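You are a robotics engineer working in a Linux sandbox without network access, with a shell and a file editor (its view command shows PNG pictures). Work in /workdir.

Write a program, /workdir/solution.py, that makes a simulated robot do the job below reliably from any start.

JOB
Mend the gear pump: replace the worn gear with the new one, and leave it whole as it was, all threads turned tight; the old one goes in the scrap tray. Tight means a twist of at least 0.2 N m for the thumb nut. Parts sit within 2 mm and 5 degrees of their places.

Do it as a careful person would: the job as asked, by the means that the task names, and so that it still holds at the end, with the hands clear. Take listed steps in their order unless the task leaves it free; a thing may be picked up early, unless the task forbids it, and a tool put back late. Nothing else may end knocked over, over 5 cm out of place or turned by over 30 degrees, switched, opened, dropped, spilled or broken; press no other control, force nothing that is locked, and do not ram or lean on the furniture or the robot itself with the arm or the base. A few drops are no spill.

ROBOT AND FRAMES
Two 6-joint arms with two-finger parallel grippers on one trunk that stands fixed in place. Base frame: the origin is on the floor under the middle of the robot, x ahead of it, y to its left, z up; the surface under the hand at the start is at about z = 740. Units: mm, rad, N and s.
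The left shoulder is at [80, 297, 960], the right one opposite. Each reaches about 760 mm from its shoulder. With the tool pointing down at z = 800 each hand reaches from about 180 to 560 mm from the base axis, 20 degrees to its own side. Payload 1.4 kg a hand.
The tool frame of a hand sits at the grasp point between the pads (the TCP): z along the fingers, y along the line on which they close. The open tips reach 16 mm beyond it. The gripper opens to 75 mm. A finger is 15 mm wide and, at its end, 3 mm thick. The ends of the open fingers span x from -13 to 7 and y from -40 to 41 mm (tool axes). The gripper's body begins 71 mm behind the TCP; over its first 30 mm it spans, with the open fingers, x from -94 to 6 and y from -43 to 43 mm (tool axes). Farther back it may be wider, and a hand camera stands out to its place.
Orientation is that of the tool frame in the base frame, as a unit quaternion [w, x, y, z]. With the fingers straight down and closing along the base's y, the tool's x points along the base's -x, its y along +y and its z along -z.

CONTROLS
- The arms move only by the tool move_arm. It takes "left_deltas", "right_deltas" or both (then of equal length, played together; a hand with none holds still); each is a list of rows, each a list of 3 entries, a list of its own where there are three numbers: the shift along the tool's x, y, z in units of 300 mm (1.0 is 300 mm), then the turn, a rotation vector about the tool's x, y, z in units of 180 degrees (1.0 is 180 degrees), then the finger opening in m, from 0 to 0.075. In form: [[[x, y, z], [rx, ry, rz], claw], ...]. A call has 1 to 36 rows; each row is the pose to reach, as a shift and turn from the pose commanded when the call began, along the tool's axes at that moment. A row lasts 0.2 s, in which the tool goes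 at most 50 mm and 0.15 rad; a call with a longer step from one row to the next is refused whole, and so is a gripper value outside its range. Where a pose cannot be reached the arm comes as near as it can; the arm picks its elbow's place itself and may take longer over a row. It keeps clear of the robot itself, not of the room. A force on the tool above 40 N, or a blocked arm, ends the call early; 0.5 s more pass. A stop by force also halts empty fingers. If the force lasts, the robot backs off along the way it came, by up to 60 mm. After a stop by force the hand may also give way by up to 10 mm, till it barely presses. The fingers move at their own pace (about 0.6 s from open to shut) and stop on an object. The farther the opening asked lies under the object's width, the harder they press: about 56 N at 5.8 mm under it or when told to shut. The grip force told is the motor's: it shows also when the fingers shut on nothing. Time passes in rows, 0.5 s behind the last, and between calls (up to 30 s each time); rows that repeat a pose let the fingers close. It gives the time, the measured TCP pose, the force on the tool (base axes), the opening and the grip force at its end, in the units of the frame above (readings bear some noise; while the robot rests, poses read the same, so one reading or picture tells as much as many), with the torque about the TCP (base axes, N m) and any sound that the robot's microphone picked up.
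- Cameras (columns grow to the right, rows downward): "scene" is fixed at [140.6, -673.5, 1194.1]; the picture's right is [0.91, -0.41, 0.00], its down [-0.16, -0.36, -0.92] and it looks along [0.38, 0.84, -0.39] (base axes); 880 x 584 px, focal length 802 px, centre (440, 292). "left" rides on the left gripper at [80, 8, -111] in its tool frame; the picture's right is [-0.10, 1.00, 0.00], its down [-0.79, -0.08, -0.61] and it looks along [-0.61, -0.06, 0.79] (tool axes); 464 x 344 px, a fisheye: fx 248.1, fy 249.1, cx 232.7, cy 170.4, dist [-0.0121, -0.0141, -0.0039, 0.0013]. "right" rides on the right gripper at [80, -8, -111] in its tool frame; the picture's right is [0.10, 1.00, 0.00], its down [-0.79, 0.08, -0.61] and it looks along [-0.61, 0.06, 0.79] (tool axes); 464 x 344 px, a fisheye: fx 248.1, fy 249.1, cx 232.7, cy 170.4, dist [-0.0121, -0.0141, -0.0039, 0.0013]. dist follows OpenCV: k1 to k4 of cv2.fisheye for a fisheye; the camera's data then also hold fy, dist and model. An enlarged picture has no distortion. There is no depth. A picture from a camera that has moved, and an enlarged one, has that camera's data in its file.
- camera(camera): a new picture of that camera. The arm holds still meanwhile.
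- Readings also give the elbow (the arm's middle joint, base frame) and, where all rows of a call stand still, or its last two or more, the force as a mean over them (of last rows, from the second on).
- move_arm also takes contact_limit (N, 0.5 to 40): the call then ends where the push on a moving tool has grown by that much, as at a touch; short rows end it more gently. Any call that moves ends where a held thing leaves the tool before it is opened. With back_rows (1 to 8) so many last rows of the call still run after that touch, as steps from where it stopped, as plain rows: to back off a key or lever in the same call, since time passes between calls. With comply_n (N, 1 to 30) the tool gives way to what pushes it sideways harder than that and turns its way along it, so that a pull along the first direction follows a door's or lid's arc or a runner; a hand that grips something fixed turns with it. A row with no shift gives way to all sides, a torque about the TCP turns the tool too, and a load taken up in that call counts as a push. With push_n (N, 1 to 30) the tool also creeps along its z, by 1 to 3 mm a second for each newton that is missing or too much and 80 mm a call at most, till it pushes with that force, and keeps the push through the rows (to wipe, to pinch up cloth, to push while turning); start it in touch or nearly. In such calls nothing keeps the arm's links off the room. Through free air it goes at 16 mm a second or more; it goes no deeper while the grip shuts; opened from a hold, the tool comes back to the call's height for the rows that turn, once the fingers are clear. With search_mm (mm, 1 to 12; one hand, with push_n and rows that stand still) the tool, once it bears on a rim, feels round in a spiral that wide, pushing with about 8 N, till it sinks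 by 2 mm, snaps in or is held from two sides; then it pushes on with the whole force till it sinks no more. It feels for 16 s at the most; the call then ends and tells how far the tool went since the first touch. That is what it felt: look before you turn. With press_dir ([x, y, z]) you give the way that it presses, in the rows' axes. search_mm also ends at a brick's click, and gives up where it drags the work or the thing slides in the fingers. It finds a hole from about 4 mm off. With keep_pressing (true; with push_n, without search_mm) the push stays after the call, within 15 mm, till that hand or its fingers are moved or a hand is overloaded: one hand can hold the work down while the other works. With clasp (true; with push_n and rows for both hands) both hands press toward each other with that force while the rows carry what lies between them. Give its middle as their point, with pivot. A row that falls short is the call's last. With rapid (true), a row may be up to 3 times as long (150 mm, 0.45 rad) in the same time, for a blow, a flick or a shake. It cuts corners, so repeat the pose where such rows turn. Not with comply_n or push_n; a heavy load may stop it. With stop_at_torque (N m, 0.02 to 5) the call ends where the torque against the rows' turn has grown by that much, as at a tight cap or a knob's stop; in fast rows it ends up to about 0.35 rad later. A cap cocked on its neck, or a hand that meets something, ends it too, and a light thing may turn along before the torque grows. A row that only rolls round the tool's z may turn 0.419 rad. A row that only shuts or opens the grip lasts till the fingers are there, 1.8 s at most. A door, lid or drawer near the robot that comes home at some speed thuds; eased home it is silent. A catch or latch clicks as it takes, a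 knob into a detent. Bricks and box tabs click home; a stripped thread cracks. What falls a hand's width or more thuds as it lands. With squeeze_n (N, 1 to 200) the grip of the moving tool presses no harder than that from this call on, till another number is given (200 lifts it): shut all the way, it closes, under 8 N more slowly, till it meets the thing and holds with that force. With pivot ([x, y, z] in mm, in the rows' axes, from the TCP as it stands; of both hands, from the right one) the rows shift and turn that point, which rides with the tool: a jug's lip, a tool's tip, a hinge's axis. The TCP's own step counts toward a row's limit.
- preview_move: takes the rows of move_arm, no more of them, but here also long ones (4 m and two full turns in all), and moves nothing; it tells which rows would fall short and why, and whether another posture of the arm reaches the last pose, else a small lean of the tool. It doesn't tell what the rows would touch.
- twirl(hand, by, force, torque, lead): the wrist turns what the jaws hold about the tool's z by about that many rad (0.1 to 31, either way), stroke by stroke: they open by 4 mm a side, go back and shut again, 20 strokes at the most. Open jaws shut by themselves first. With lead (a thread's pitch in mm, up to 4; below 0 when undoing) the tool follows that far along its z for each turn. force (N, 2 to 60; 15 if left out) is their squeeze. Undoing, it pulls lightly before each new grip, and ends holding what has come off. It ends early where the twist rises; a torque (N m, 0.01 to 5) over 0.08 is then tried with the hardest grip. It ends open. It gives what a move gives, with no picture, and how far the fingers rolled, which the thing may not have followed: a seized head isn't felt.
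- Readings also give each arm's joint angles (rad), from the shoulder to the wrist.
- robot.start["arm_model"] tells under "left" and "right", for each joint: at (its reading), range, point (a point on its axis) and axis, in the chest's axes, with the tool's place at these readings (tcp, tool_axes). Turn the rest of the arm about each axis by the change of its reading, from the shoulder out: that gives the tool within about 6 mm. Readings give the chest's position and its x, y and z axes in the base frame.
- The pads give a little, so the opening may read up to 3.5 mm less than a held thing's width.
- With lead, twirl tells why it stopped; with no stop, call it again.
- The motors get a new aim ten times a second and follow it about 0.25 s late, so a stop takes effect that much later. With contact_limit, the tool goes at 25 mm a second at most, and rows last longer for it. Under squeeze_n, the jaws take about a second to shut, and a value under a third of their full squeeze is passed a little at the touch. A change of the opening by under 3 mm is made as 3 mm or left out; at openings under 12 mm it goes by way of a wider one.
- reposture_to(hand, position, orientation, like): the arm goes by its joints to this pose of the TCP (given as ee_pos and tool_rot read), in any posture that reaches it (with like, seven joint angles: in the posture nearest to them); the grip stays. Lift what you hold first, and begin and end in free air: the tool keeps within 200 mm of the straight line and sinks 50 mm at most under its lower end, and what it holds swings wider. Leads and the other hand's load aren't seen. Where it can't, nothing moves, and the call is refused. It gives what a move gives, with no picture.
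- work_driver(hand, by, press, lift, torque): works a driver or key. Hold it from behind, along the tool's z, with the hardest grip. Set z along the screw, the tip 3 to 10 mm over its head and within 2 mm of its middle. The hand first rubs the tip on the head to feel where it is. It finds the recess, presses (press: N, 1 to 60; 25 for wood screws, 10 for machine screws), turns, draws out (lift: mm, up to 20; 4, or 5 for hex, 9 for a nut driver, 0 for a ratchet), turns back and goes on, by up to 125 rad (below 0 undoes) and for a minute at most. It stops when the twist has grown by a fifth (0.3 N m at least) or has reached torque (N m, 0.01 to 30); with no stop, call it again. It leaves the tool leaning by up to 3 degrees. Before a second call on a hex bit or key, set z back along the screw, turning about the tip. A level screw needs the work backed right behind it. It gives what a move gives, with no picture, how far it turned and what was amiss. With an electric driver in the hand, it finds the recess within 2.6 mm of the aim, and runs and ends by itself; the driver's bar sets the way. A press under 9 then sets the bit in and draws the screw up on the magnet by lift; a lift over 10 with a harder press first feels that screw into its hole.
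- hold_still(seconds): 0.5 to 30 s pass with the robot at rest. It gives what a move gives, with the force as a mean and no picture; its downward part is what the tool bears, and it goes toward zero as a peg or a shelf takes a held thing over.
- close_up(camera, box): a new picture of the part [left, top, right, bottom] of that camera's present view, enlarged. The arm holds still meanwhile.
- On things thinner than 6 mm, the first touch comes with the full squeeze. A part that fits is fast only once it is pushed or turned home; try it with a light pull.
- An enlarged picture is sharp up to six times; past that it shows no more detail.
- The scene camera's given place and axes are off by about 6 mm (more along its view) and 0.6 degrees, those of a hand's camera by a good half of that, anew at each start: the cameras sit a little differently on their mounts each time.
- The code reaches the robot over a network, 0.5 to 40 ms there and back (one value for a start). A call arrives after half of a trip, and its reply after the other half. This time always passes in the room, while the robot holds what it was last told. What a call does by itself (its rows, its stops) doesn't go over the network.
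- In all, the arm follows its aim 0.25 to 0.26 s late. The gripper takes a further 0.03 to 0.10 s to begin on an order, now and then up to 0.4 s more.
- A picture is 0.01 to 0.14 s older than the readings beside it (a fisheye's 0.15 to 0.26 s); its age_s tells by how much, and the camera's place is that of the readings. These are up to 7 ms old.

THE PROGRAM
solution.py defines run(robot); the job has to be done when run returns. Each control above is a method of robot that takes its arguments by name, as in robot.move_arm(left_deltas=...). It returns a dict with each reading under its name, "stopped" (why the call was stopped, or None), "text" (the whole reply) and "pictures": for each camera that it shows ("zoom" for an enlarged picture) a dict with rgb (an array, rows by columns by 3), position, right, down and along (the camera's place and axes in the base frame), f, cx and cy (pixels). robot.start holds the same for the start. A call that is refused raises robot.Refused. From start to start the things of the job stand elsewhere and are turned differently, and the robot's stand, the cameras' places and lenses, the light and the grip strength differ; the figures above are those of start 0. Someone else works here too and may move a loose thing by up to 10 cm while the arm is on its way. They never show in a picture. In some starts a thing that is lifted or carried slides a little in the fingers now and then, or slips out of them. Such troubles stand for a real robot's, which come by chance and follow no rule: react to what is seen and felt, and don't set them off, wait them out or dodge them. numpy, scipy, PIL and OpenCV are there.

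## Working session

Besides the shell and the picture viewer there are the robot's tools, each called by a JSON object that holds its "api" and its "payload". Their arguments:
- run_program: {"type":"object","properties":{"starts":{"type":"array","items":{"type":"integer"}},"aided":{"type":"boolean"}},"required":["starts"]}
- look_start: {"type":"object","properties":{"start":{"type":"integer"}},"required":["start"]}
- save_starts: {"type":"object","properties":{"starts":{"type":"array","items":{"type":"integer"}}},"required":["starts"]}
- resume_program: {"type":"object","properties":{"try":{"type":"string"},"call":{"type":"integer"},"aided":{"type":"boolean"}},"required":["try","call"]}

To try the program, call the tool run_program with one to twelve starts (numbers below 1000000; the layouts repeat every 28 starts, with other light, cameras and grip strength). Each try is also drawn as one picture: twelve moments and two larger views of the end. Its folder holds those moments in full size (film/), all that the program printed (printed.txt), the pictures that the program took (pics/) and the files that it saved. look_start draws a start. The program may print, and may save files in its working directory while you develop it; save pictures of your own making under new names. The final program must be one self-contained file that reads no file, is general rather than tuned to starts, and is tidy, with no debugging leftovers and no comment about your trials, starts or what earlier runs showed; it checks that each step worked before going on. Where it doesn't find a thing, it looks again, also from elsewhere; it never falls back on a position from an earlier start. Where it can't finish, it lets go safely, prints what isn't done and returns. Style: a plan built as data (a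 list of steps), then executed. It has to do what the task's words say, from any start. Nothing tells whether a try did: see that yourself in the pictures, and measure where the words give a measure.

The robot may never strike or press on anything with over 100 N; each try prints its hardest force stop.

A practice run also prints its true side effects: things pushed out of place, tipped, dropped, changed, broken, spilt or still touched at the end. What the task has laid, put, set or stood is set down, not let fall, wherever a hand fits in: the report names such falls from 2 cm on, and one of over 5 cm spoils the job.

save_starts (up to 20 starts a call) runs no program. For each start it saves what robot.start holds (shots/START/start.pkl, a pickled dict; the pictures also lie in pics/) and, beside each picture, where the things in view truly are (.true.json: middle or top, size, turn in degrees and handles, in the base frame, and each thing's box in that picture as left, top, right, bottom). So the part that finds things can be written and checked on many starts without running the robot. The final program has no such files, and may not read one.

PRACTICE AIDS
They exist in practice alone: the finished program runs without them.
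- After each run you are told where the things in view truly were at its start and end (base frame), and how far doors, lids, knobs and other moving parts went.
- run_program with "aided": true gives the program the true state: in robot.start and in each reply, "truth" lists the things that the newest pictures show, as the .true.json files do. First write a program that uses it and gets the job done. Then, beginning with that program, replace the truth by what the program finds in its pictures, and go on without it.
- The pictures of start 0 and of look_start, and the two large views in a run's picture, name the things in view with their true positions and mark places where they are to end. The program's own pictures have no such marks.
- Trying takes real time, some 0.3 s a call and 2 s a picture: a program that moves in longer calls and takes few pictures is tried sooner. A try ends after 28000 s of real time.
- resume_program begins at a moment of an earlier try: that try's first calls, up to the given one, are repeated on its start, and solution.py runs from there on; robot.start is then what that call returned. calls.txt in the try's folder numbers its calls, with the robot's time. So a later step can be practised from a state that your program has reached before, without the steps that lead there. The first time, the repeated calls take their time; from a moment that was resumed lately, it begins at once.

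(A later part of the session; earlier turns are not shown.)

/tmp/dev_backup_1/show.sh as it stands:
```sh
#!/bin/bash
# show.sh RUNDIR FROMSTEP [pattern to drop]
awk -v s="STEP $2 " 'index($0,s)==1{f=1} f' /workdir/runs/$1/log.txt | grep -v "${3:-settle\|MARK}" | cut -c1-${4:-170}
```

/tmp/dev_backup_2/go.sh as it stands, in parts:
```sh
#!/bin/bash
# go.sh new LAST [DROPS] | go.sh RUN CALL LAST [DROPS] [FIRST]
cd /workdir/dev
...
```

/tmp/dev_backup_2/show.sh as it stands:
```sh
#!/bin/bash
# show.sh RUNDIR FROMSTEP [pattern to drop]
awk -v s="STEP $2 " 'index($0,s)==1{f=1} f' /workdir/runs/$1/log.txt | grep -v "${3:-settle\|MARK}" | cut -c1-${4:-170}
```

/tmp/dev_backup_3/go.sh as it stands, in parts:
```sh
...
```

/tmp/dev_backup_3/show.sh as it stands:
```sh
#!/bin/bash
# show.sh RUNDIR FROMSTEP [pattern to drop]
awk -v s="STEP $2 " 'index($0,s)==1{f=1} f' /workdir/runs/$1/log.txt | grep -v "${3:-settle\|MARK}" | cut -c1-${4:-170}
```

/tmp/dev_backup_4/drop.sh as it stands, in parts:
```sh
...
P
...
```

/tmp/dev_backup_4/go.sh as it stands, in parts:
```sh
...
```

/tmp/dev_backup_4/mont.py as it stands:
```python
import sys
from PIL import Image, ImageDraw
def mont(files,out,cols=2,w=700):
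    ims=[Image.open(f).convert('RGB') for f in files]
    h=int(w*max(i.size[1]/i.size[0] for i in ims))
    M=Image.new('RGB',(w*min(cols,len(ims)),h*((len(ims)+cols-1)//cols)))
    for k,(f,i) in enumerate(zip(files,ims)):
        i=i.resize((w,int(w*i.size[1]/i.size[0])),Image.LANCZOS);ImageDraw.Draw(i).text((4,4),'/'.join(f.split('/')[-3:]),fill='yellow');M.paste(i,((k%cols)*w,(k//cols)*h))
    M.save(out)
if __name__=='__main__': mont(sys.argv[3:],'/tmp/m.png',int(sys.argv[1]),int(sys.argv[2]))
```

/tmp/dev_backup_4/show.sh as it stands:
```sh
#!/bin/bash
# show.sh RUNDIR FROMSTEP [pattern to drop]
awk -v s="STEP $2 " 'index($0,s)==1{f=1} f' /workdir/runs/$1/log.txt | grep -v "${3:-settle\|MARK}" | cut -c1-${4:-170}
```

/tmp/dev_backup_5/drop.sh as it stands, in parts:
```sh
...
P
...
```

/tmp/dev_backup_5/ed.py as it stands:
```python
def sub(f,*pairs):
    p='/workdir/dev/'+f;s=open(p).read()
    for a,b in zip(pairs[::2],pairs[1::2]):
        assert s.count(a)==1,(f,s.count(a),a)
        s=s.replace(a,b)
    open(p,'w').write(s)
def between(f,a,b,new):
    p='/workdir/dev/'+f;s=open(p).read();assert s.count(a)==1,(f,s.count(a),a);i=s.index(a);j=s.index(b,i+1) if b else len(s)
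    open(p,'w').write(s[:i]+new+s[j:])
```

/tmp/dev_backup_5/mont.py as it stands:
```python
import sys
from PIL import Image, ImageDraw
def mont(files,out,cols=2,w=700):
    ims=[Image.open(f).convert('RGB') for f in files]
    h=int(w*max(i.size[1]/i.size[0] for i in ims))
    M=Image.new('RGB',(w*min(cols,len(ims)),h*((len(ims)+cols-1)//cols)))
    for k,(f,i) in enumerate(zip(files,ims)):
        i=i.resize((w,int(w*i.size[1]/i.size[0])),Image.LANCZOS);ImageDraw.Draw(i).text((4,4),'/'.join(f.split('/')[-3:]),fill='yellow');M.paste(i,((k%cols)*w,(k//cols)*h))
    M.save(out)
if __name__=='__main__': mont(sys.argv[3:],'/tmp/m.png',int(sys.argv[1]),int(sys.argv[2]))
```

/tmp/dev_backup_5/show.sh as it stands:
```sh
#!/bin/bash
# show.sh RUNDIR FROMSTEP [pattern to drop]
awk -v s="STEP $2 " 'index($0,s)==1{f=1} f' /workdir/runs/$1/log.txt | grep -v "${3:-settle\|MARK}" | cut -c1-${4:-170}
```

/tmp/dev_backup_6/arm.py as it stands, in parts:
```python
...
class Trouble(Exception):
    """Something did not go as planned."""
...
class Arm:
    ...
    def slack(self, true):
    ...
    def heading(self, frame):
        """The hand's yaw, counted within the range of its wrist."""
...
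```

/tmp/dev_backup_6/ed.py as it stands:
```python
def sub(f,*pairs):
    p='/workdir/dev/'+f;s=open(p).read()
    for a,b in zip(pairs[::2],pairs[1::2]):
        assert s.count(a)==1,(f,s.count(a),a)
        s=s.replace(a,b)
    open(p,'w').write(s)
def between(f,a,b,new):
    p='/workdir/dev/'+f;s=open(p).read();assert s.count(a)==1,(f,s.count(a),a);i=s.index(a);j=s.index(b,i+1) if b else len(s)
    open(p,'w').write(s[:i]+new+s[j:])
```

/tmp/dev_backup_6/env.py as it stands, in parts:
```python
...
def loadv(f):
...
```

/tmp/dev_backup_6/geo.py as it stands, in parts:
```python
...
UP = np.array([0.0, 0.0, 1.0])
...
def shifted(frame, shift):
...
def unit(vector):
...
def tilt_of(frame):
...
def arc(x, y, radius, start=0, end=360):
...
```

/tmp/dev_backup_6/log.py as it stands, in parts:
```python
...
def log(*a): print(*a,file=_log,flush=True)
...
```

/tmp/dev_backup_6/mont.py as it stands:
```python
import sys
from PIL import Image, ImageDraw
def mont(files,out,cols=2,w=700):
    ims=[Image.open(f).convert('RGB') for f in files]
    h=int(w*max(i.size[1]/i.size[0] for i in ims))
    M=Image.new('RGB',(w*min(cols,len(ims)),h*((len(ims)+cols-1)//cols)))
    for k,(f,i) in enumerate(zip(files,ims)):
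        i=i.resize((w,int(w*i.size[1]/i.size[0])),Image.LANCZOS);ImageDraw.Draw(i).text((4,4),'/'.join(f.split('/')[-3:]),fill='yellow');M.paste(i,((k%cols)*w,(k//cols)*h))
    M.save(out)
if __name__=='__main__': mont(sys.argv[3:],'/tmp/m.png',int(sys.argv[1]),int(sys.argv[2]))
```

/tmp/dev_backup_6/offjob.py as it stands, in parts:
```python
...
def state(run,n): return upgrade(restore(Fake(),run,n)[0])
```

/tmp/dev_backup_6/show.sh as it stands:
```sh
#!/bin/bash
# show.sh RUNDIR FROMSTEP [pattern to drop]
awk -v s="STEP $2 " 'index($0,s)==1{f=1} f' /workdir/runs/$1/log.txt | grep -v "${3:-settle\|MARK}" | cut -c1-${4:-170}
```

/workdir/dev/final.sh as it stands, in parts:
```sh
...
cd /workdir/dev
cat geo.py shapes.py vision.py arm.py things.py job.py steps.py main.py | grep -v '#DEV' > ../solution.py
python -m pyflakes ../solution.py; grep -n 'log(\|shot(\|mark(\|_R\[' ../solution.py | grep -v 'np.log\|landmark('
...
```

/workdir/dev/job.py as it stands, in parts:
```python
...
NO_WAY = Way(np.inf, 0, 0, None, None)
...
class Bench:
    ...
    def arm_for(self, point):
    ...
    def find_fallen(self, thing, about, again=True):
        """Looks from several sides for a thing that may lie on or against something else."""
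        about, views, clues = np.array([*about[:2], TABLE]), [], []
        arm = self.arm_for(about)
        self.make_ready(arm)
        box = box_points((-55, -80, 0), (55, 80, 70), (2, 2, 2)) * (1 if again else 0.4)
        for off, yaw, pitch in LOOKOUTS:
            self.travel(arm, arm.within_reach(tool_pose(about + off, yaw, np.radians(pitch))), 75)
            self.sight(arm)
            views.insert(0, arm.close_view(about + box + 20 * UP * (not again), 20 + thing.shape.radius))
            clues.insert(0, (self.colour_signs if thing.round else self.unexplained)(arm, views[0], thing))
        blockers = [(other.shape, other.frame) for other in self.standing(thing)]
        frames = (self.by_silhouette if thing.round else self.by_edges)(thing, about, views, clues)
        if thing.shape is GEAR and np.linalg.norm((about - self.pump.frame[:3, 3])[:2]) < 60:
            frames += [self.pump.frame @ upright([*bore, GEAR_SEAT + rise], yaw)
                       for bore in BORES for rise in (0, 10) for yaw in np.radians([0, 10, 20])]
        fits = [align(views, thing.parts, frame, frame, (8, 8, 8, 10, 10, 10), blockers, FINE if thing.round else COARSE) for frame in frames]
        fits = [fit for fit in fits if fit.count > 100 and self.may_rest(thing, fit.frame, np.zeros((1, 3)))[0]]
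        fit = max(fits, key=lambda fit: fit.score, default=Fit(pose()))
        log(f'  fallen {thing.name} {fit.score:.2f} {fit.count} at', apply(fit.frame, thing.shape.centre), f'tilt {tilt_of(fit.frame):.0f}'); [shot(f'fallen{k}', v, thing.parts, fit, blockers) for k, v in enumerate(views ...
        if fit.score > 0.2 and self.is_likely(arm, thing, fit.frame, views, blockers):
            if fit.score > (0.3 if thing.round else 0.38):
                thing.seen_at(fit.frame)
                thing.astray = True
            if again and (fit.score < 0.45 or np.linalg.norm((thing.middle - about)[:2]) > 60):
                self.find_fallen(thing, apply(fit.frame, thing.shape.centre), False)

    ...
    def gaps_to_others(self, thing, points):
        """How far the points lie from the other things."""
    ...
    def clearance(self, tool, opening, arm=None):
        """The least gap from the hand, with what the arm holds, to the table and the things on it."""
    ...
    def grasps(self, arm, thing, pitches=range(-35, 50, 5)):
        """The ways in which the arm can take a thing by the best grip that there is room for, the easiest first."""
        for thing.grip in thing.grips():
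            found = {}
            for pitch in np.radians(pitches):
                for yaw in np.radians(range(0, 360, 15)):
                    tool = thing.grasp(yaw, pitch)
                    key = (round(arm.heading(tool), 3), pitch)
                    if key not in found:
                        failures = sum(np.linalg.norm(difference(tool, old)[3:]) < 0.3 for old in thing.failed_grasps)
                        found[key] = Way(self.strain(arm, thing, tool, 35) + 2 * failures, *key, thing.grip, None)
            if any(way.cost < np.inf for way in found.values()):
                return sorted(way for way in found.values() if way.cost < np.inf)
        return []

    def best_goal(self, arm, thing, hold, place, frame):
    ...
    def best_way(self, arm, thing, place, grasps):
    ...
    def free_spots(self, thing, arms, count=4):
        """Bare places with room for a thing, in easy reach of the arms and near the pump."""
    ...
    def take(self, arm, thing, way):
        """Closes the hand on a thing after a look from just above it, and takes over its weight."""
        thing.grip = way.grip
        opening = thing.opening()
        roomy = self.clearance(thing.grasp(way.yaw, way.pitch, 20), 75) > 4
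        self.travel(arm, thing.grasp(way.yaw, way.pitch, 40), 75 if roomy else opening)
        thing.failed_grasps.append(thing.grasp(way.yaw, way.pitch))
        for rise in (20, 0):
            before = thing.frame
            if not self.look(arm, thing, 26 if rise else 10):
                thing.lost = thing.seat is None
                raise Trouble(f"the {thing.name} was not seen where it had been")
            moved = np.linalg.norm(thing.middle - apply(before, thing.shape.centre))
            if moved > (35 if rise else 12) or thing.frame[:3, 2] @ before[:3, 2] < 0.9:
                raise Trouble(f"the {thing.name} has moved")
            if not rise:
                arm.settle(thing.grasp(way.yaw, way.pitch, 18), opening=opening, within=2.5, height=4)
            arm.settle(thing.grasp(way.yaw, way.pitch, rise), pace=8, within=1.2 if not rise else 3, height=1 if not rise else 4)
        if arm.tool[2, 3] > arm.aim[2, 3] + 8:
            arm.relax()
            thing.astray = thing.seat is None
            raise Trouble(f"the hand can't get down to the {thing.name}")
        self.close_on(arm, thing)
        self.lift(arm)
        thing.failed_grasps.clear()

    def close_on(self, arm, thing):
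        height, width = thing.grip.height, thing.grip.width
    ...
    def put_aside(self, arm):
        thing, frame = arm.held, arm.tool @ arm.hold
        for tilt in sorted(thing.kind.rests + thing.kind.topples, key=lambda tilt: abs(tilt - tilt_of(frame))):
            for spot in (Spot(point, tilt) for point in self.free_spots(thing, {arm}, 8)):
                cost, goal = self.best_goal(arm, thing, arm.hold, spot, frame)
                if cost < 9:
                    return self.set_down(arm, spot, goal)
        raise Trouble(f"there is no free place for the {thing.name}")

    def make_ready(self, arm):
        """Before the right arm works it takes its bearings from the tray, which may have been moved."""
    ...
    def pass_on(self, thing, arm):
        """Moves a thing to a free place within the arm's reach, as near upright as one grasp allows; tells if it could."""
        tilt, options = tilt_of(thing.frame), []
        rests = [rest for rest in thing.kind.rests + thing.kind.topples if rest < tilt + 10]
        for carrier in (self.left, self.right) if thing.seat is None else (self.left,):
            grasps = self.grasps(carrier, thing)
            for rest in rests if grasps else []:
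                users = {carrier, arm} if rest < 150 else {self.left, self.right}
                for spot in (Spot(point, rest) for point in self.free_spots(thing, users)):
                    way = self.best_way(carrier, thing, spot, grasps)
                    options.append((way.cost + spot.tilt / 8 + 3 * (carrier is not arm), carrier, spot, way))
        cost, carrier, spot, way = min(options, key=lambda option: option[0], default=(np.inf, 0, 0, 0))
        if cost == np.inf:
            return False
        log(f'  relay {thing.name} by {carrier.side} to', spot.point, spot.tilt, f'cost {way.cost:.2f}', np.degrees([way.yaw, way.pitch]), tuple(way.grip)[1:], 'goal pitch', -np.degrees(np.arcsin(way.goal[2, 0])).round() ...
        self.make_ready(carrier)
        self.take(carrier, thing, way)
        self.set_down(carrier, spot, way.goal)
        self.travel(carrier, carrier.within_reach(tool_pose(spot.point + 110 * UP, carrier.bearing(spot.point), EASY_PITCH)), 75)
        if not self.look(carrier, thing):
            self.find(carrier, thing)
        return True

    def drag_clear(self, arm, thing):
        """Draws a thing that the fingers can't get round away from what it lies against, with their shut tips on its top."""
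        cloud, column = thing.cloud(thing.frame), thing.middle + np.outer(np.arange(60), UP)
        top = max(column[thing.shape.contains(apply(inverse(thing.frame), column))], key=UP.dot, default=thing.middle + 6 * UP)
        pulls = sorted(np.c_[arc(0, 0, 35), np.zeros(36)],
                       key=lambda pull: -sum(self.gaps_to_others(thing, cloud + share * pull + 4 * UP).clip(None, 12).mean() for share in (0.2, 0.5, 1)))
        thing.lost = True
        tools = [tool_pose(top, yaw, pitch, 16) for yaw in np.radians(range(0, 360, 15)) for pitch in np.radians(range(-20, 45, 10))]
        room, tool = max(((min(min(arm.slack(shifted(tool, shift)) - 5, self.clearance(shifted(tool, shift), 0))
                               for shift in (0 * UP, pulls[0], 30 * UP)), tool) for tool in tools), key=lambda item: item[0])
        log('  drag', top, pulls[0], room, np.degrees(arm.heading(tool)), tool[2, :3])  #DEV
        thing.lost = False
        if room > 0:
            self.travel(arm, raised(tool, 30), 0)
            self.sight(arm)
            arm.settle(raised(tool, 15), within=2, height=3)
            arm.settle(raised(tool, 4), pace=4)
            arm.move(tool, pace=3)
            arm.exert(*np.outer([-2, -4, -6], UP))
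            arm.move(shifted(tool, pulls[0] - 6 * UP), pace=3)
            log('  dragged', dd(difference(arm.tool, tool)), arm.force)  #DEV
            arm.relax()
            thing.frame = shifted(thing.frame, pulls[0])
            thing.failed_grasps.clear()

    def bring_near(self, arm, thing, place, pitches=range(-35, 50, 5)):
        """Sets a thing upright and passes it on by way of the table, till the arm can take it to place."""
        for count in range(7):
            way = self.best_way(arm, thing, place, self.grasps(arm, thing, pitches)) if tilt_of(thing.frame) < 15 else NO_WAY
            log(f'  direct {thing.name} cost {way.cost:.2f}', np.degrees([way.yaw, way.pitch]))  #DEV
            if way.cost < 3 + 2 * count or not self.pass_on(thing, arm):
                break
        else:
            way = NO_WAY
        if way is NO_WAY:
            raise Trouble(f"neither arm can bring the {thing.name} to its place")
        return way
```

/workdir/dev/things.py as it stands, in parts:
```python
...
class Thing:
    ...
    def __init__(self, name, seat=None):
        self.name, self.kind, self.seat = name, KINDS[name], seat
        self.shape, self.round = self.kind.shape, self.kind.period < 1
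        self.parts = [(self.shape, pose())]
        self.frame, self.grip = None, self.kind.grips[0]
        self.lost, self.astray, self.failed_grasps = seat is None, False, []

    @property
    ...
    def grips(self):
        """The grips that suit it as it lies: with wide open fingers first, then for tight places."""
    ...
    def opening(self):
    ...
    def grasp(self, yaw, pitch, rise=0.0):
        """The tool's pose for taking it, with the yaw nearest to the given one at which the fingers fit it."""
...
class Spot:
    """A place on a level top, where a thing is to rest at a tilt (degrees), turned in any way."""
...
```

```bash
cd /workdir/dev; python - <<'E'
from ed import *
sub('job.py','''        pulls = sorted(np.c_[arc(0, 0, 35), np.zeros(36)],
                       key=lambda pull: -sum(self.gaps_to_others(thing, cloud + share * pull + 4 * UP).clip(None, 12).mean() for share in (0.2, 0.5, 1)))
''','''        pull = min(np.c_[arc(0, 0, 35), np.zeros(36)], key=lambda pull: abs(np.linalg.norm((top + pull - arm.base)[:2]) - 360) / 200
                   - sum(self.gaps_to_others(thing, cloud + share * pull + 4 * UP).clip(None, 12).mean() for share in (0.2, 0.5, 1)))
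''','for shift in (0 * UP, pulls[0], 30 * UP))','for shift in (0 * UP, pull, 30 * UP))',"log('  drag', top, pulls[0]","log('  drag', top, pull",
'shifted(tool, pulls[0] - 6 * UP)','shifted(tool, pull - 6 * UP)','thing.frame = shifted(thing.frame, pulls[0])','thing.frame, thing.astray = shifted(thing.frame, pull), True',
'''Draws a thing that the fingers can't get round away from what it lies against, with their shut tips on its top.''','''Draws a thing that the fingers can't get round towards the open, with their shut tips on its top.''',
'''        if way is NO_WAY:
            raise Trouble(f"neither''','''        if way is NO_WAY:
            self.drag_clear(self.arm_for(thing.middle), thing)
            raise Trouble(f"neither''',
'''        cloud, column = thing.cloud(thing.frame), thing.middle''','''        self.make_ready(arm)
        cloud, column = thing.cloud(thing.frame), thing.middle''')
E
./go.sh 049_start158 629 14; grep -A12 "^STEP 12" ../runs/049_start158/log.txt | cut -c1-160 | head -16
```

```text
built
STEP 12 put the worn gear in the scrap tray call 629 t 1189.0
  look scrap tray True 0.64 331/331 at [ 621.46 -239.44  732.09] tilt 4 yaw 93
  sight 0.77 331 corr [ 9.1 -3.1  0.1 -1.3 -3.5  2.2]
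  sight 0.63 356 corr [ 3.3 -0.2 -2.6 -0.6 -1.  -5.6]
  sight 0.63 356 corr [-1.8  0.5  3.6  0.4  0.2  0.2]
  direct worn gear cost inf [0. 0.]
TROUBLE neither arm can bring the worn gear to its place
  direct worn gear cost inf [0. 0.]
TROUBLE neither arm can bring the worn gear to its place
  direct worn gear cost inf [0. 0.]
TROUBLE neither arm can bring the worn gear to its place
  direct worn gear cost inf [0. 0.]
TROUBLE neither arm can bring the worn gear to its place
```

{"api": "resume_program", "payload": {"try": "049_start158", "call": 629}}

```text
start 158: the program ran to its end; ended at 1459 s after 222 calls; force stops 0; side effects: none; picture: runs/050_start158/film.png
truly, at the start (base frame, mm): new gear middle [612.0, -96.0, 759.0], turned -142.0 degrees; beige wear plate middle [538.0, 130.0, 786.0], turned -90.0 degrees; pump cover middle [538.0, 130.0, 801.0], turned -90.0 degrees; thumb nut middle [511.0, 176.0, 810.0], turned -90.0 degrees; thumb nut middle [565.0, 176.0, 810.0], turned -90.0 degrees; thumb nut middle [511.0, 84.0, 810.0], turned -90.0 degrees; thumb nut middle [565.0, 84.0, 810.0], turned -90.0 degrees; scrap top [638.0, -250.0, 744.0], turned -90.0 degrees; gear holder middle [528.0, -96.0, 749.0], turned -79.0 degrees; scrap tray middle [638.0, -250.0, 754.0], turned -90.0 degrees
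truly, at the end (base frame, mm): steel gear middle [538.0, 148.0, 778.0], turned -90.0 degrees; new gear middle [538.0, 112.0, 778.0], turned -14.0 degrees; beige wear plate middle [413.0, -14.0, 744.0], turned 135.0 degrees; pump cover middle [583.0, 318.0, 751.0], turned 0.0 degrees; thumb nut middle [416.0, 177.0, 752.0], turned -176.0 degrees; thumb nut middle [464.0, 436.0, 752.0], turned -59.0 degrees; thumb nut middle [472.0, 273.0, 752.0], turned 11.0 degrees; thumb nut middle [418.0, 242.0, 752.0], turned -91.0 degrees; worn gear middle [636.0, -249.0, 772.0], turned -101.0 degrees; scrap top [638.0, -250.0, 744.0], turned -90.0 degrees; gear holder middle [509.0, -121.0, 749.0], turned -87.0 degrees; leaflet middle [761.0, 111.0, 873.0], turned -91.0 degrees; green lead middle [458.0, -588.0, 743.0]; scrap tray middle [638.0, -250.0, 754.0], turned -90.0 degrees; green plug middle [577.0, -562.0, 747.0], turned -90.0 degrees
```

```bash
cd /workdir/dev; ./go.sh 049_start160 383 13
```

```text
built
```

{"api": "resume_program", "payload": {"try": "049_start160", "call": 383}}

```text
start 160: the program ran to its end; ended at 951 s after 102 calls; force stops 0; side effects: none; picture: runs/051_start160/film.png
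truly, at the start (base frame, mm): new gear middle [386.0, 133.0, 768.0], turned -87.0 degrees; beige wear plate middle [488.0, 230.0, 786.0], turned -90.0 degrees; pump cover middle [488.0, 230.0, 801.0], turned -90.0 degrees; thumb nut middle [461.0, 276.0, 810.0], turned -90.0 degrees; thumb nut middle [515.0, 276.0, 810.0], turned -90.0 degrees; thumb nut middle [461.0, 184.0, 810.0], turned -90.0 degrees; thumb nut middle [515.0, 184.0, 810.0], turned -90.0 degrees; scrap top [588.0, -150.0, 744.0], turned -90.0 degrees; gear holder middle [468.0, 10.0, 749.0], turned -90.0 degrees; scrap tray middle [588.0, -150.0, 754.0], turned -90.0 degrees
truly, at the end (base frame, mm): steel gear middle [488.0, 248.0, 778.0], turned -90.0 degrees; new gear middle [386.0, 133.0, 768.0], turned -87.0 degrees; beige wear plate middle [544.0, 406.0, 744.0], turned 15.0 degrees; pump cover middle [358.0, 10.0, 751.0], turned -45.0 degrees; thumb nut middle [374.0, 420.0, 752.0], turned -145.0 degrees; thumb nut middle [418.0, 499.0, 752.0], turned -128.0 degrees; thumb nut middle [424.0, 380.0, 752.0], turned -130.0 degrees; thumb nut middle [448.0, 435.0, 752.0], turned -127.0 degrees; worn gear middle [585.0, -148.0, 772.0], turned 82.0 degrees; scrap top [588.0, -150.0, 744.0], turned -90.0 degrees; scrap tray middle [588.0, -150.0, 754.0], turned -90.0 degrees; gear holder middle [468.0, 10.0, 749.0], turned -90.0 degrees; green plug middle [527.0, -462.0, 747.0], turned -90.0 degrees; leaflet middle [724.0, 162.0, 873.0], turned -88.0 degrees; green lead middle [409.0, -488.0, 743.0]
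```

```bash
cd /workdir/dev; ./show.sh 051_start160 12 'settle\|sight\|held\|lifted\|colour\|MARK' 170 | head -30; ./drop.sh 049_start152 702 719 job.cover "[502.65,218.8,845.11]" 16
```

```text
STEP 12 put the worn gear in the scrap tray call 383 t 0
  look scrap tray True 0.68 331/331 at [ 570.67 -168.56  732.38] tilt 6 yaw 86
  direct worn gear cost inf [0. 0.]
  relay worn gear by right to [ 464. -196.  740.] 38 cost 4.50 [86.17 40.  ] (46, 12, 11, False, 0, 0, 20, -20) goal pitch 40.0
  look worn gear True 0.76 301/300 at [606.83  -8.84 744.55] tilt 36 yaw 92
  look worn gear True 0.70 213/214 at [607.22  -8.02 744.42] tilt 37 yaw 89
  closed on worn gear w 11.2 F [-1.4 -1.5  0.8] [-0.02 -0.01  0.01]
  down [-4.5 -0.9 -3.6 -0.1  0.8  0.1] [ 0.4 -0.6  1.8]
  look worn gear True 0.62 300/299 at [ 444.97 -205.03  740.16] tilt 37 yaw 21
  direct worn gear cost inf [0. 0.]
  relay worn gear by right to [ 464. -196.  740.] 0 cost 1.76 [20.34  5.  ] (46, 12, 11, False, 0, 0, 20, 0) goal pitch 42.0
  look worn gear True 0.61 297/297 at [ 444.29 -204.9   740.67] tilt 36 yaw 22
  look worn gear True 0.66 298/299 at [ 444.01 -204.28  740.59] tilt 37 yaw 22
  closed on worn gear w 11.2 F [-0.6 -0.8  0.8] [ 0.01  0.04 -0.02]
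  down [-2.9  0.5 -3.2  0.   0.3  0.1] [-2.9 -0.7  1.5]
  look worn gear True 0.65 282/282 at [ 460.13 -195.33  738.79] tilt 2 yaw 22
  direct worn gear cost 1.57 [15.01 30.  ]
  look worn gear True 0.72 283/283 at [ 461.3 -195.2  737.1] tilt 2 yaw 22
  look worn gear True 0.66 288/288 at [ 461.32 -195.14  736.97] tilt 1 yaw 22
  closed on worn gear w 11.2 F [-1.7 -1.1  1.6] [ 0.04 -0.05  0.04]
  down [-1.3  0.2 -0.8  0.   0.4 -0. ] [7.2 2.5 1.9]
  look worn gear True 0.65 284/284 at [ 604.23 -149.6   743.74] tilt 2 yaw 22
built
```

{"api": "resume_program", "payload": {"try": "049_start152", "call": 719}}

```text
start 152: the program ran to its end; ended at 2014 s after 324 calls; force stops 0; side effects: none; picture: runs/052_start152/film.png
truly, at the start (base frame, mm): new gear middle [405.0, -205.0, 768.0], turned -75.0 degrees; beige wear plate middle [488.0, 180.0, 786.0], turned -90.0 degrees; pump cover middle [488.0, 180.0, 801.0], turned -90.0 degrees; thumb nut middle [461.0, 226.0, 810.0], turned -90.0 degrees; thumb nut middle [515.0, 226.0, 810.0], turned -90.0 degrees; thumb nut middle [461.0, 134.0, 810.0], turned -90.0 degrees; thumb nut middle [515.0, 134.0, 810.0], turned -90.0 degrees; scrap top [588.0, -200.0, 744.0], turned -90.0 degrees; gear holder middle [468.0, -40.0, 749.0], turned -90.0 degrees; leaflet middle [678.0, 134.0, 873.0], turned -89.0 degrees; scrap tray middle [588.0, -200.0, 754.0], turned -90.0 degrees
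truly, at the end (base frame, mm): new gear middle [488.0, 162.0, 778.0], turned -46.0 degrees; beige wear plate middle [488.0, 180.0, 786.0], turned -90.0 degrees; pump cover middle [490.0, 216.0, 811.0], turned -80.0 degrees; thumb nut middle [364.0, 249.0, 752.0], turned -161.0 degrees; thumb nut middle [368.0, 383.0, 752.0], turned -129.0 degrees; thumb nut middle [386.0, 315.0, 752.0], turned -132.0 degrees; thumb nut middle [414.0, 431.0, 752.0], turned -117.0 degrees; worn gear middle [587.0, -200.0, 772.0], turned -141.0 degrees; scrap top [588.0, -200.0, 744.0], turned -90.0 degrees; leaflet middle [678.0, 134.0, 873.0], turned -89.0 degrees; gear holder middle [468.0, -40.0, 749.0], turned -90.0 degrees; green lead middle [408.0, -538.0, 743.0]; green plug middle [527.0, -512.0, 747.0], turned -90.0 degrees; green plug middle [527.0, -564.0, 747.0], turned -90.0 degrees; yellow plug middle [524.0, -616.0, 747.0], turned -90.0 degrees; scrap tray middle [588.0, -200.0, 754.0], turned -90.0 degrees
While trying to put the cover back: the cover lay where it could not be gripped.
While trying to put the cover back: the cover lay where it could not be gripped.
While trying to put the cover back: the cover lay where it could not be gripped.
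While trying to put the cover back: the cover lay where it could not be gripped.
While trying to put the cover back: the cover lay where it could not be gripped.
While trying to put the cover back: the cover lay where it could not be gripped.
While trying to put the cover back: the cover lay where it could not be gripped.
While trying to put the cover back: the cover lay where it could not be gripped.
FAILED at 15
```

```bash
cd /workdir/dev; ./show.sh 052_start152 15 'settle\|sight\|held\|lifted\|colour\|MARK\|slide' 170 | head -40
```

```text
STEP 15 put the cover back call 721 t 1271.1
  fallen cover 0.46 1505 at [494.72 217.4  808.04] tilt 24
  drag [494.72 217.4  822.04] [32.89 11.97  0.  ] 10.221254614545991 -120.00000000000001 [-0.17  0.   -0.98]
  dragged [ 24.3   8.6 -12.3  -0.9   2.3   0. ] [-7.9  0.5  4.7]
TROUBLE the cover lay where it could not be gripped
  fallen cover 0.44 1504 at [494.13 217.23 808.28] tilt 24
  fallen cover 0.51 1518 at [494.56 217.29 808.04] tilt 24
  drag [494.56 217.29 822.04] [32.89 11.97  0.  ] 10.228599280174134 -120.00000000000001 [-0.17  0.   -0.98]
  dragged [ 23.8   6.8 -11.8  -0.8   2.1  -0. ] [-2.1  0.1  7. ]
TROUBLE the cover lay where it could not be gripped
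  fallen cover 0.43 1502 at [494.28 216.79 807.96] tilt 24
  fallen cover 0.51 1520 at [494.25 217.23 808.2 ] tilt 24
  drag [494.25 217.23 822.2 ] [32.89 11.97  0.  ] 10.365456115915483 -120.00000000000001 [-0.17  0.   -0.98]
  dragged [24.2  6.3 -9.9 -0.6  2.1 -0.2] [-1.6 -1.2  9.4]
TROUBLE the cover lay where it could not be gripped
  fallen cover 0.46 1502 at [494.13 217.19 807.95] tilt 24
  drag [494.13 217.19 821.95] [32.89 11.97  0.  ] 10.147612229930054 -120.00000000000001 [-0.17  0.   -0.98]
  dragged [ 23.4   5.9 -10.6  -0.9   2.1  -0.3] [-2.3 -0.2  2.2]
TROUBLE the cover lay where it could not be gripped
  fallen cover 0.43 1501 at [493.5  216.91 807.98] tilt 24
  fallen cover 0.51 1518 at [493.92 216.9  807.93] tilt 24
  drag [493.92 216.9  821.93] [32.89 11.97  0.  ] 10.143961267484158 -105.00000000000001 [-0.17  0.   -0.98]
  dragged [ 22.3   7.5 -12.4  -0.5   2.4   0.1] [-5.3 -0.3  4.9]
TROUBLE the cover lay where it could not be gripped
  fallen cover 0.44 1501 at [493.52 216.76 807.83] tilt 24
  fallen cover 0.51 1519 at [493.55 216.59 808.24] tilt 24
  drag [493.55 216.59 822.24] [32.89 11.97  0.  ] 10.40092336961874 -120.00000000000001 [-0.17  0.   -0.98]
  dragged [ 23.9   5.2 -12.3  -1.    2.1   0. ] [-9.3  1.3  4.1]
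TROUBLE the cover lay where it could not be gripped
  fallen cover 0.43 1503 at [493.06 216.24 808.08] tilt 25
  fallen cover 0.50 1518 at [493.43 216.31 808.04] tilt 24
  drag [493.43 216.31 822.04] [32.89 11.97  0.  ] 10.23115180303402 -105.00000000000001 [-0.17  0.   -0.98]
  dragged [ 22.4   8.5 -16.6  -0.6   2.6  -0.1] [-4.6 -0.7  3.9]
TROUBLE the cover lay where it could not be gripped
  fallen cover 0.43 1499 at [492.83 216.03 808.08] tilt 25
  fallen cover 0.51 1518 at [493.11 215.89 808.34] tilt 24
  drag [493.11 215.89 822.34] [32.89 11.97  0.  ] 10.484533321858391 -120.00000000000001 [-0.17  0.   -0.98]
  dragged [ 23.9   6.2 -12.2  -0.9   2.1  -0.1] [-2.4 -1.2  5. ]
TROUBLE the cover lay where it could not be gripped
```

```bash
cd /workdir; f=$(ls runs/052_start152/o | grep "fallen0.jpg" | head -1 | cut -c1-4); python dev/mont.py 4 400 runs/052_start152/o/${f}_fallen[0-3].jpg; cat > /tmp/t.py <<E
exec(open('/workdir/dev/bench.py').read())
job=state('049_start152',702);th=job.cover;th.frame=loadv('/workdir/runs/052_start152/o/${f}_fallen0.pkl')[1];th.lost=False;th.astray=True
arm=job.left;print(th.frame.round(2), job.pump.frame.round(2))
G=job.grasps(arm,th);print(len(G),[(round(w.cost,1),np.degrees(w.yaw).round(),np.degrees(w.pitch).round(),tuple(w.grip)) for w in G[:12]])
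for th.grip in th.grips():
    rows=[]
    for pitch in range(-35,50,5):
        for yaw in (0,90,180,270):
            t=th.grasp(np.radians(yaw),np.radians(pitch));rows.append((round(min(job.clearance(t,th.opening()),arm.slack(t)-10),1),round(job.clearance(t,th.opening()),1),round(arm.slack(t)),pitch,round(np.degrees(arm.heading(t)))))
    print(tuple(th.grip),sorted(set(rows))[-3:])
for rest in (0,20):
    for p in job.free_spots(th,{arm}): print(rest,p,job.best_way(arm,th,Spot(p,rest),G).cost)
E
python /tmp/t.py 2>&1 | sed 's/np.float64//g'
```

```text
[[  0.9   -0.17   0.4  491.5 ]
 [  0.15   0.99   0.07 216.8 ]
 [ -0.41  -0.01   0.91 800.74]
 [  0.     0.     0.     1.  ]] [[  1.     0.     0.   494.52]
 [ -0.     1.     0.   180.93]
 [  0.     0.     1.   740.  ]
 [  0.     0.     0.     1.  ]]
20 [((1.7), (-80.0), (35.0), ((20, 90), 4, 56, 3, False, 0, 26, 20, 0)), ((1.8), (-80.0), (10.0), ((20, 90), 4, 56, 3, False, 0, 26, 20, 0)), ((1.9), (-80.0), (5.0), ((20, 90), 4, 56, 3, False, 0, 26, 20, 0)), ((1.9), (-80.0), (30.0), ((20, 90), 4, 56, 3, False, 0, 26, 20, 0)), ((1.9), (-80.0), (40.0), ((20, 90), 4, 56, 3, False, 0, 26, 20, 0)), ((2.0), (-80.0), (15.0), ((20, 90), 4, 56, 3, False, 0, 26, 20, 0)), ((2.1), (-80.0), (25.0), ((20, 90), 4, 56, 3, False, 0, 26, 20, 0)), ((2.1), (-80.0), (45.0), ((20, 90), 4, 56, 3, False, 0, 26, 20, 0)), ((2.1), (-80.0), (20.0), ((20, 90), 4, 56, 3, False, 0, 26, 20, 0)), ((2.1), (-80.0), (-10.0), ((20, 90), 4, 56, 3, False, 0, 26, 20, 0)), ((2.2), (-80.0), (0.0), ((20, 90), 4, 56, 3, False, 0, 26, 20, 0)), ((2.3), (-80.0), (-5.0), ((20, 90), 4, 56, 3, False, 0, 26, 20, 0))]
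((0, 90), 18.5, 26, 8.5, False, 0, 0, 20, 0) [((-14.0), (-1.6), -4, 45, -80), ((-9.0), (-1.6), 1, -30, 100), ((-2.5), (-1.6), 8, -35, 100)]
((0, 90), 18.5, 26, 8.5, False, 0, 0, 9, 0) [((-14.0), (1.5), -4, 45, -80), ((-9.0), (0.5), 1, -30, 100), ((-2.5), (1.5), 8, -35, 100)]
((0, 90), 5.5, 56, 3.5, False, 0, 0, 20, 0) [((-9.2), (-1.0), 1, 45, -80), ((-4.1), (-1.3), 6, -30, 100), ((-1.3), (-1.3), 12, -35, 100)]
((0, 90), 5.5, 56, 3.5, False, 0, 0, 9, 0) [((-9.2), (-1.0), 1, 45, -80), ((-4.1), (-1.3), 6, -30, 100), ((-1.3), (-1.3), 12, -35, 100)]
((10, 90), 4, 56, 3, False, 0, 14, 20, 0) [((-1.0), (-1.0), 67, 35, -80), ((-1.0), (-1.0), 72, 40, -80), ((-1.0), (-1.0), 75, 45, -80)]
((10, 90), 4, 56, 3, False, 0, 14, 9, 0) [((-1.6), (-1.6), 67, 35, -80), ((-1.6), (-1.6), 72, 40, -80), ((-1.6), (-1.6), 75, 45, -80)]
((20, 90), 4, 56, 3, False, 0, 26, 20, 0) [((2.0), (2.0), 83, 35, -80), ((2.3), (2.3), 80, 40, -80), ((3.0), (3.0), 78, 45, -80)]
((20, 90), 4, 56, 3, False, 0, 26, 9, 0) [((-0.7), (-0.7), 80, 40, -80), ((-0.3), (-0.3), 16, 0, 100), ((-0.2), (-0.2), 19, -5, 100)]
((0, 90), 5.5, 56, 3.5, False, 22, 0, 20, 0) [((-8.2), (2.9), 2, -25, 100), ((-0.2), (1.6), 10, -30, 100), ((0.5), (0.5), 17, -35, 100)]
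((0, 90), 5.5, 56, 3.5, False, 22, 0, 9, 0) [((-8.2), (-0.2), 2, -25, 100), ((-2.4), (-2.4), 17, -35, 100), ((-1.1), (-1.1), 10, -30, 100)]
((0, 90), 5.5, 56, 3.5, False, -22, 0, 20, 0) [((-8.5), (1.1), 2, -30, 100), ((-3.9), (0.5), 6, -35, 100), ((-2.1), (5.4), 8, 45, -80)]
((0, 90), 5.5, 56, 3.5, False, -22, 0, 9, 0) [((-8.5), (0.2), 2, -30, 100), ((-3.9), (-2.0), 6, -35, 100), ((-2.1), (2.1), 8, 45, -80)]
0 [508. 368. 740.] inf
0 [384. 544. 740.] inf
0 [436. 552. 740.] inf
0 [536. 412. 740.] inf
20 [508. 368. 740.] inf
20 [384. 544. 740.] inf
20 [436. 552. 740.] inf
20 [536. 412. 740.] inf
```

View /tmp/m.png

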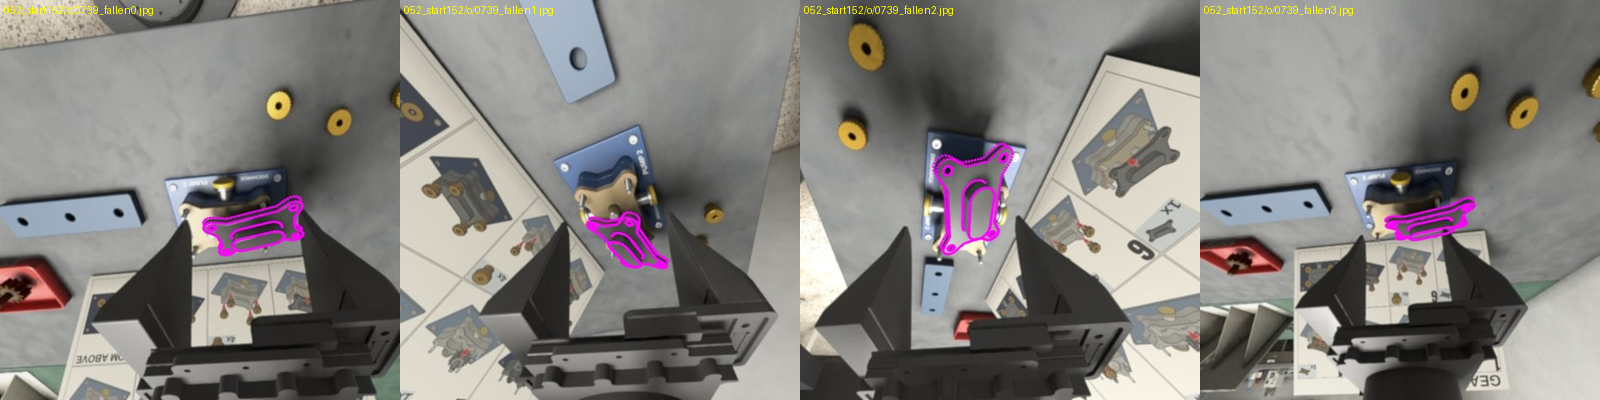

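```bash
cd /workdir/dev; python - <<'E'
from ed import *
sub('job.py','''        """The ways in which the arm can take a thing by the best grip that there is room for, the easiest first."""''',
'''        """For each grip that there is room for, the best first: the ways in which the arm can take a thing, the easiest first."""''',
'''                return sorted(way for way in found.values() if way.cost < np.inf)
        return []
''','''                yield sorted(way for way in found.values() if way.cost < np.inf)
''',
'''            grasps = self.grasps(carrier, thing)
            for rest in rests if grasps else []:
                users = {carrier, arm} if rest < 150 else {self.left, self.right}
                for spot in (Spot(point, rest) for point in self.free_spots(thing, users)):
                    way = self.best_way(carrier, thing, spot, grasps)
                    options.append((way.cost + spot.tilt / 8 + 3 * (carrier is not arm), carrier, spot, way))
''','''            spots = [Spot(point + 5 * UP * (rest in thing.kind.topples), rest) for rest in rests
                     for point in self.free_spots(thing, {carrier, arm} if rest < 150 else {self.left, self.right})]
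            for grasps in itertools.islice(self.grasps(carrier, thing), 6):
                ways = [self.best_way(carrier, thing, spot, grasps) for spot in spots]
                options += [(way.cost + spot.tilt / 8 + 3 * (carrier is not arm), carrier, spot, way) for spot, way in zip(spots, ways)]
                if any(way is not NO_WAY for way in ways):
                    break
''',
'''            way = self.best_way(arm, thing, place, self.grasps(arm, thing, pitches)) if tilt_of(thing.frame) < 15 else NO_WAY
''','''            grasps = next(self.grasps(arm, thing, pitches), []) if tilt_of(thing.frame) < 15 else []
            way = self.best_way(arm, thing, place, grasps)
''',
'''            for spot in (Spot(point, tilt) for point in self.free_spots(thing, {arm}, 8)):''',
'''            for spot in (Spot(point + 5 * UP * (tilt in thing.kind.topples), tilt) for point in self.free_spots(thing, {arm}, 8)):''',
'''        pull = min(np.c_[arc(0, 0, 35), np.zeros(36)], key=lambda pull: abs(np.linalg.norm((top + pull - arm.base)[:2]) - 360) / 200
                   - sum(self.gaps_to_others(thing, cloud + share * pull + 4 * UP).clip(None, 12).mean() for share in (0.2, 0.5, 1)))
''','''
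        def drawback(pull):
            room = sum(self.gaps_to_others(thing, cloud + share * pull + 4 * UP).clip(None, 12).mean() for share in (0.2, 0.5, 1))
            tried = sum(unit(pull) @ unit(old) > 0.6 for old in thing.pulls)
            return 10 * tried + abs(np.linalg.norm((top + pull - arm.base)[:2]) - 360) / 200 - room

        pull = min(np.c_[arc(0, 0, 35), np.zeros(36)], key=drawback)
        thing.pulls.append(pull)
''',
'''        thing.failed_grasps.clear()

    def close_on''','''        thing.failed_grasps, thing.pulls = [], []

    def close_on''')
sub('things.py','''        self.lost, self.astray, self.failed_grasps = seat is None, False, []
''','''        self.lost, self.astray = seat is None, False
        self.failed_grasps, self.pulls = [], []
''')
E
cat devrun.py | grep -n -A14 "def upgrade"; grep -n -A14 "def upgrade" log.py
```

```text
22:def upgrade(job):
23-    for t in job.things:
24-        t.astray=getattr(t,'astray',False);t.failed_grasps=getattr(t,'failed_grasps',[])
25-        if not isinstance(getattr(t,'grip',None),tuple): t.grip=t.kind.grips[0]
26-    for a in (job.left,job.right):
27-        if not hasattr(a,'border'): a.border=job.pump.frame[1,3]+WORK_ZONE[1] if a is job.left else np.inf
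28-        if not hasattr(a,'first_doubt'): a.first_doubt=np.diag(np.r_[a.OFFSETS,a.PLAY,0,0,0]**2)
29-        if not hasattr(a,'table_colours'): a.table_colours=[np.zeros(3)]
30-    if not hasattr(job,'zone'): job.zone=(CELLS[...,1]>job.pump.frame[1,3]-560)&(CELLS[...,1]<job.pump.frame[1,3]+460)
31-    if job.clutter.shape!=CELLS.shape[:2]: job.clutter,job.bare_votes=(np.pad(a,((0,0),(50,10))) for a in (job.clutter,job.bare_votes))
32-    return job
```

```bash
cd /workdir/dev; sed -i "s/t.astray=getattr(t,'astray',False);/t.pulls=getattr(t,'pulls',[]);t.astray=getattr(t,'astray',False);/" devrun.py; ./drop.sh 049_start152 702 719 job.cover "[502.65,218.8,845.11]" 16
```

```text
built
```

{"api": "resume_program", "payload": {"try": "049_start152", "call": 719}}

```text
start 152: the program ran to its end; ended at 4904 s after 1883 calls; force stops 0; side effects: none; picture: runs/053_start152/film.png
truly, at the start (base frame, mm): new gear middle [405.0, -205.0, 768.0], turned -75.0 degrees; beige wear plate middle [488.0, 180.0, 786.0], turned -90.0 degrees; pump cover middle [488.0, 180.0, 801.0], turned -90.0 degrees; thumb nut middle [461.0, 226.0, 810.0], turned -90.0 degrees; thumb nut middle [515.0, 226.0, 810.0], turned -90.0 degrees; thumb nut middle [461.0, 134.0, 810.0], turned -90.0 degrees; thumb nut middle [515.0, 134.0, 810.0], turned -90.0 degrees; scrap top [588.0, -200.0, 744.0], turned -90.0 degrees; gear holder middle [468.0, -40.0, 749.0], turned -90.0 degrees; leaflet middle [678.0, 134.0, 873.0], turned -89.0 degrees; scrap tray middle [588.0, -200.0, 754.0], turned -90.0 degrees
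truly, at the end (base frame, mm): steel gear middle [488.0, 198.0, 778.0], turned -90.0 degrees; new gear middle [488.0, 162.0, 778.0], turned -45.0 degrees; beige wear plate middle [488.0, 180.0, 786.0], turned -89.0 degrees; pump cover middle [488.0, 180.0, 801.0], turned -90.0 degrees; thumb nut middle [364.0, 249.0, 752.0], turned -161.0 degrees; thumb nut middle [368.0, 383.0, 752.0], turned -129.0 degrees; thumb nut middle [386.0, 315.0, 752.0], turned -132.0 degrees; thumb nut middle [414.0, 431.0, 752.0], turned -117.0 degrees; worn gear middle [587.0, -200.0, 772.0], turned -141.0 degrees; scrap top [588.0, -200.0, 744.0], turned -90.0 degrees; leaflet middle [682.0, 133.0, 873.0], turned -90.0 degrees; gear holder middle [468.0, -40.0, 749.0], turned -90.0 degrees; green lead middle [408.0, -538.0, 743.0]; green plug middle [527.0, -512.0, 747.0], turned -90.0 degrees; green plug middle [527.0, -564.0, 747.0], turned -90.0 degrees; yellow plug middle [524.0, -616.0, 747.0], turned -90.0 degrees
While trying to put the cover back: the cover slipped out of the fingers.
While trying to put the cover back: the left arm stopped in row 9 (left hand): the arm was blocked; the commanded pose is now the measured one.
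While trying to put the cover back: the cover was not found.
While trying to put the cover back: the left arm stopped in row 5 (left hand): the arm was blocked; the commanded pose is now the measured one.
While trying to put the cover back: the cover was not found.
While trying to put the cover back: the cover was not found.
While trying to put the cover back: the cover was not found.
```

```bash
cd /workdir/dev; ./show.sh 053_start152 15 'settle\|sight\|lifted\|colour\|MARK\|slide' 170 | head -40
```

```text
STEP 15 put the cover back call 721 t 1271.1
  fallen cover 0.46 1505 at [494.69 217.41 808.01] tilt 24
  relay cover by left to [384. 544. 745.] 20 cost 2.49 [-80.44   5.  ] (4, 56, 3, False, 0, 26, 20, 0) goal pitch 5.0
  look cover True 0.62 402/402 at [491.59 215.64 799.87] tilt 26 yaw 10
  look cover True 0.65 401/401 at [491.58 215.56 799.9 ] tilt 25 yaw 10
  closed on cover w 58.0 F [2.5 0.1 1.9] [-0.16  0.89 -0.01]
   SLIP cover at [510.08 218.28 818.32] since 5.2 from [491.58 215.56 799.9 ] call 754
TROUBLE the cover slipped out of the fingers
  fallen cover 0.19 1085 at [484.79 184.42 803.82] tilt 175
  look cover False 0.14 376/376 at [283.44 -96.2  741.86] tilt 3 yaw -0
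  look cover False 0.03 255/254 at [406.46 628.5  762.  ] tilt 178 yaw -37
  look cover False 0.03 261/400 at [736.44 447.94 740.79] tilt 0 yaw 145
  fallen cover 0.19 1223 at [490.58 188.3  800.24] tilt 30
  look cover False 0.22 255/255 at [267.32   0.91 758.82] tilt 177 yaw -12
  look cover False 0.03 270/400 at [709.5  578.47 739.98] tilt 3 yaw 138
  look cover False 0.18 284/377 at [ 534.33 -196.88  738.26] tilt 11 yaw 0
  look scrap tray True 0.69 331/331 at [ 589.06 -183.86  744.63] tilt 4 yaw 90
  fallen cover 0.31 1294 at [ 264.07 -249.77  773.95] tilt 61
  look cover False 0.16 238/237 at [328.34 489.94 761.62] tilt 178 yaw -138
  look cover False 0.18 185/244 at [700.17 356.73 762.81] tilt 176 yaw -50
  look cover False 0.24 217/248 at [ 690.38 -222.65  761.69] tilt 178 yaw -167
  fallen cover 0.27 1392 at [ 274.43 -107.24  766.3 ] tilt 54
  look cover False 0.04 268/268 at [447.7  630.34 762.35] tilt 177 yaw 66
  look cover False 0.04 375/375 at [323.88 -86.01 740.28] tilt 2 yaw 54
  look cover False 0.19 227/261 at [669.74 287.59 763.59] tilt 177 yaw -86
  fallen cover 0.12 1250 at [285.19 475.63 795.85] tilt 75
  look cover False 0.27 237/240 at [693.76  76.76 761.62] tilt 170 yaw -159
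  look cover False 0.04 168/222 at [725.88 482.57 761.38] tilt 177 yaw 89
  look cover False 0.16 276/280 at [322.37 140.35 761.12] tilt 168 yaw 4
  fallen cover 0.27 667 at [364.68 683.49 783.33] tilt 67
   STOP left the left forearm leant on something, up to 17 N | stops so far: 1 | stopped in row 9 (left hand): the arm was blocked; the commanded pose is now the measured
TROUBLE the left arm stopped in row 9 (left hand): the arm was blocked; the commanded pose is now the measured one
  look cover False 0.07 273/272 at [407.66 630.42 761.55] tilt 179 yaw 22
  look cover False 0.11 250/251 at [ 289.96 -101.94  762.24] tilt 180 yaw 65
  look cover False 0.14 407/404 at [285.  -71.1 735.7] tilt 3 yaw -1
  fallen cover 0.29 1306 at [287.77 525.71 769.84] tilt 74
   STOP left left hand out of reach, approached as far as the arm can: row 8 (row 8: the arm would meet the robot's body; short by 11.0 mm and 0.07 rad) | stops so far: 1
  fallen cover 0.32 963 at [275.1  443.73 760.69] tilt 130
  look cover False 0.19 301/388 at [ 539.3  -195.15  739.06] tilt 10 yaw 1
  look cover False 0.04 225/258 at [711.28 620.87 763.07] tilt 177 yaw -158
```

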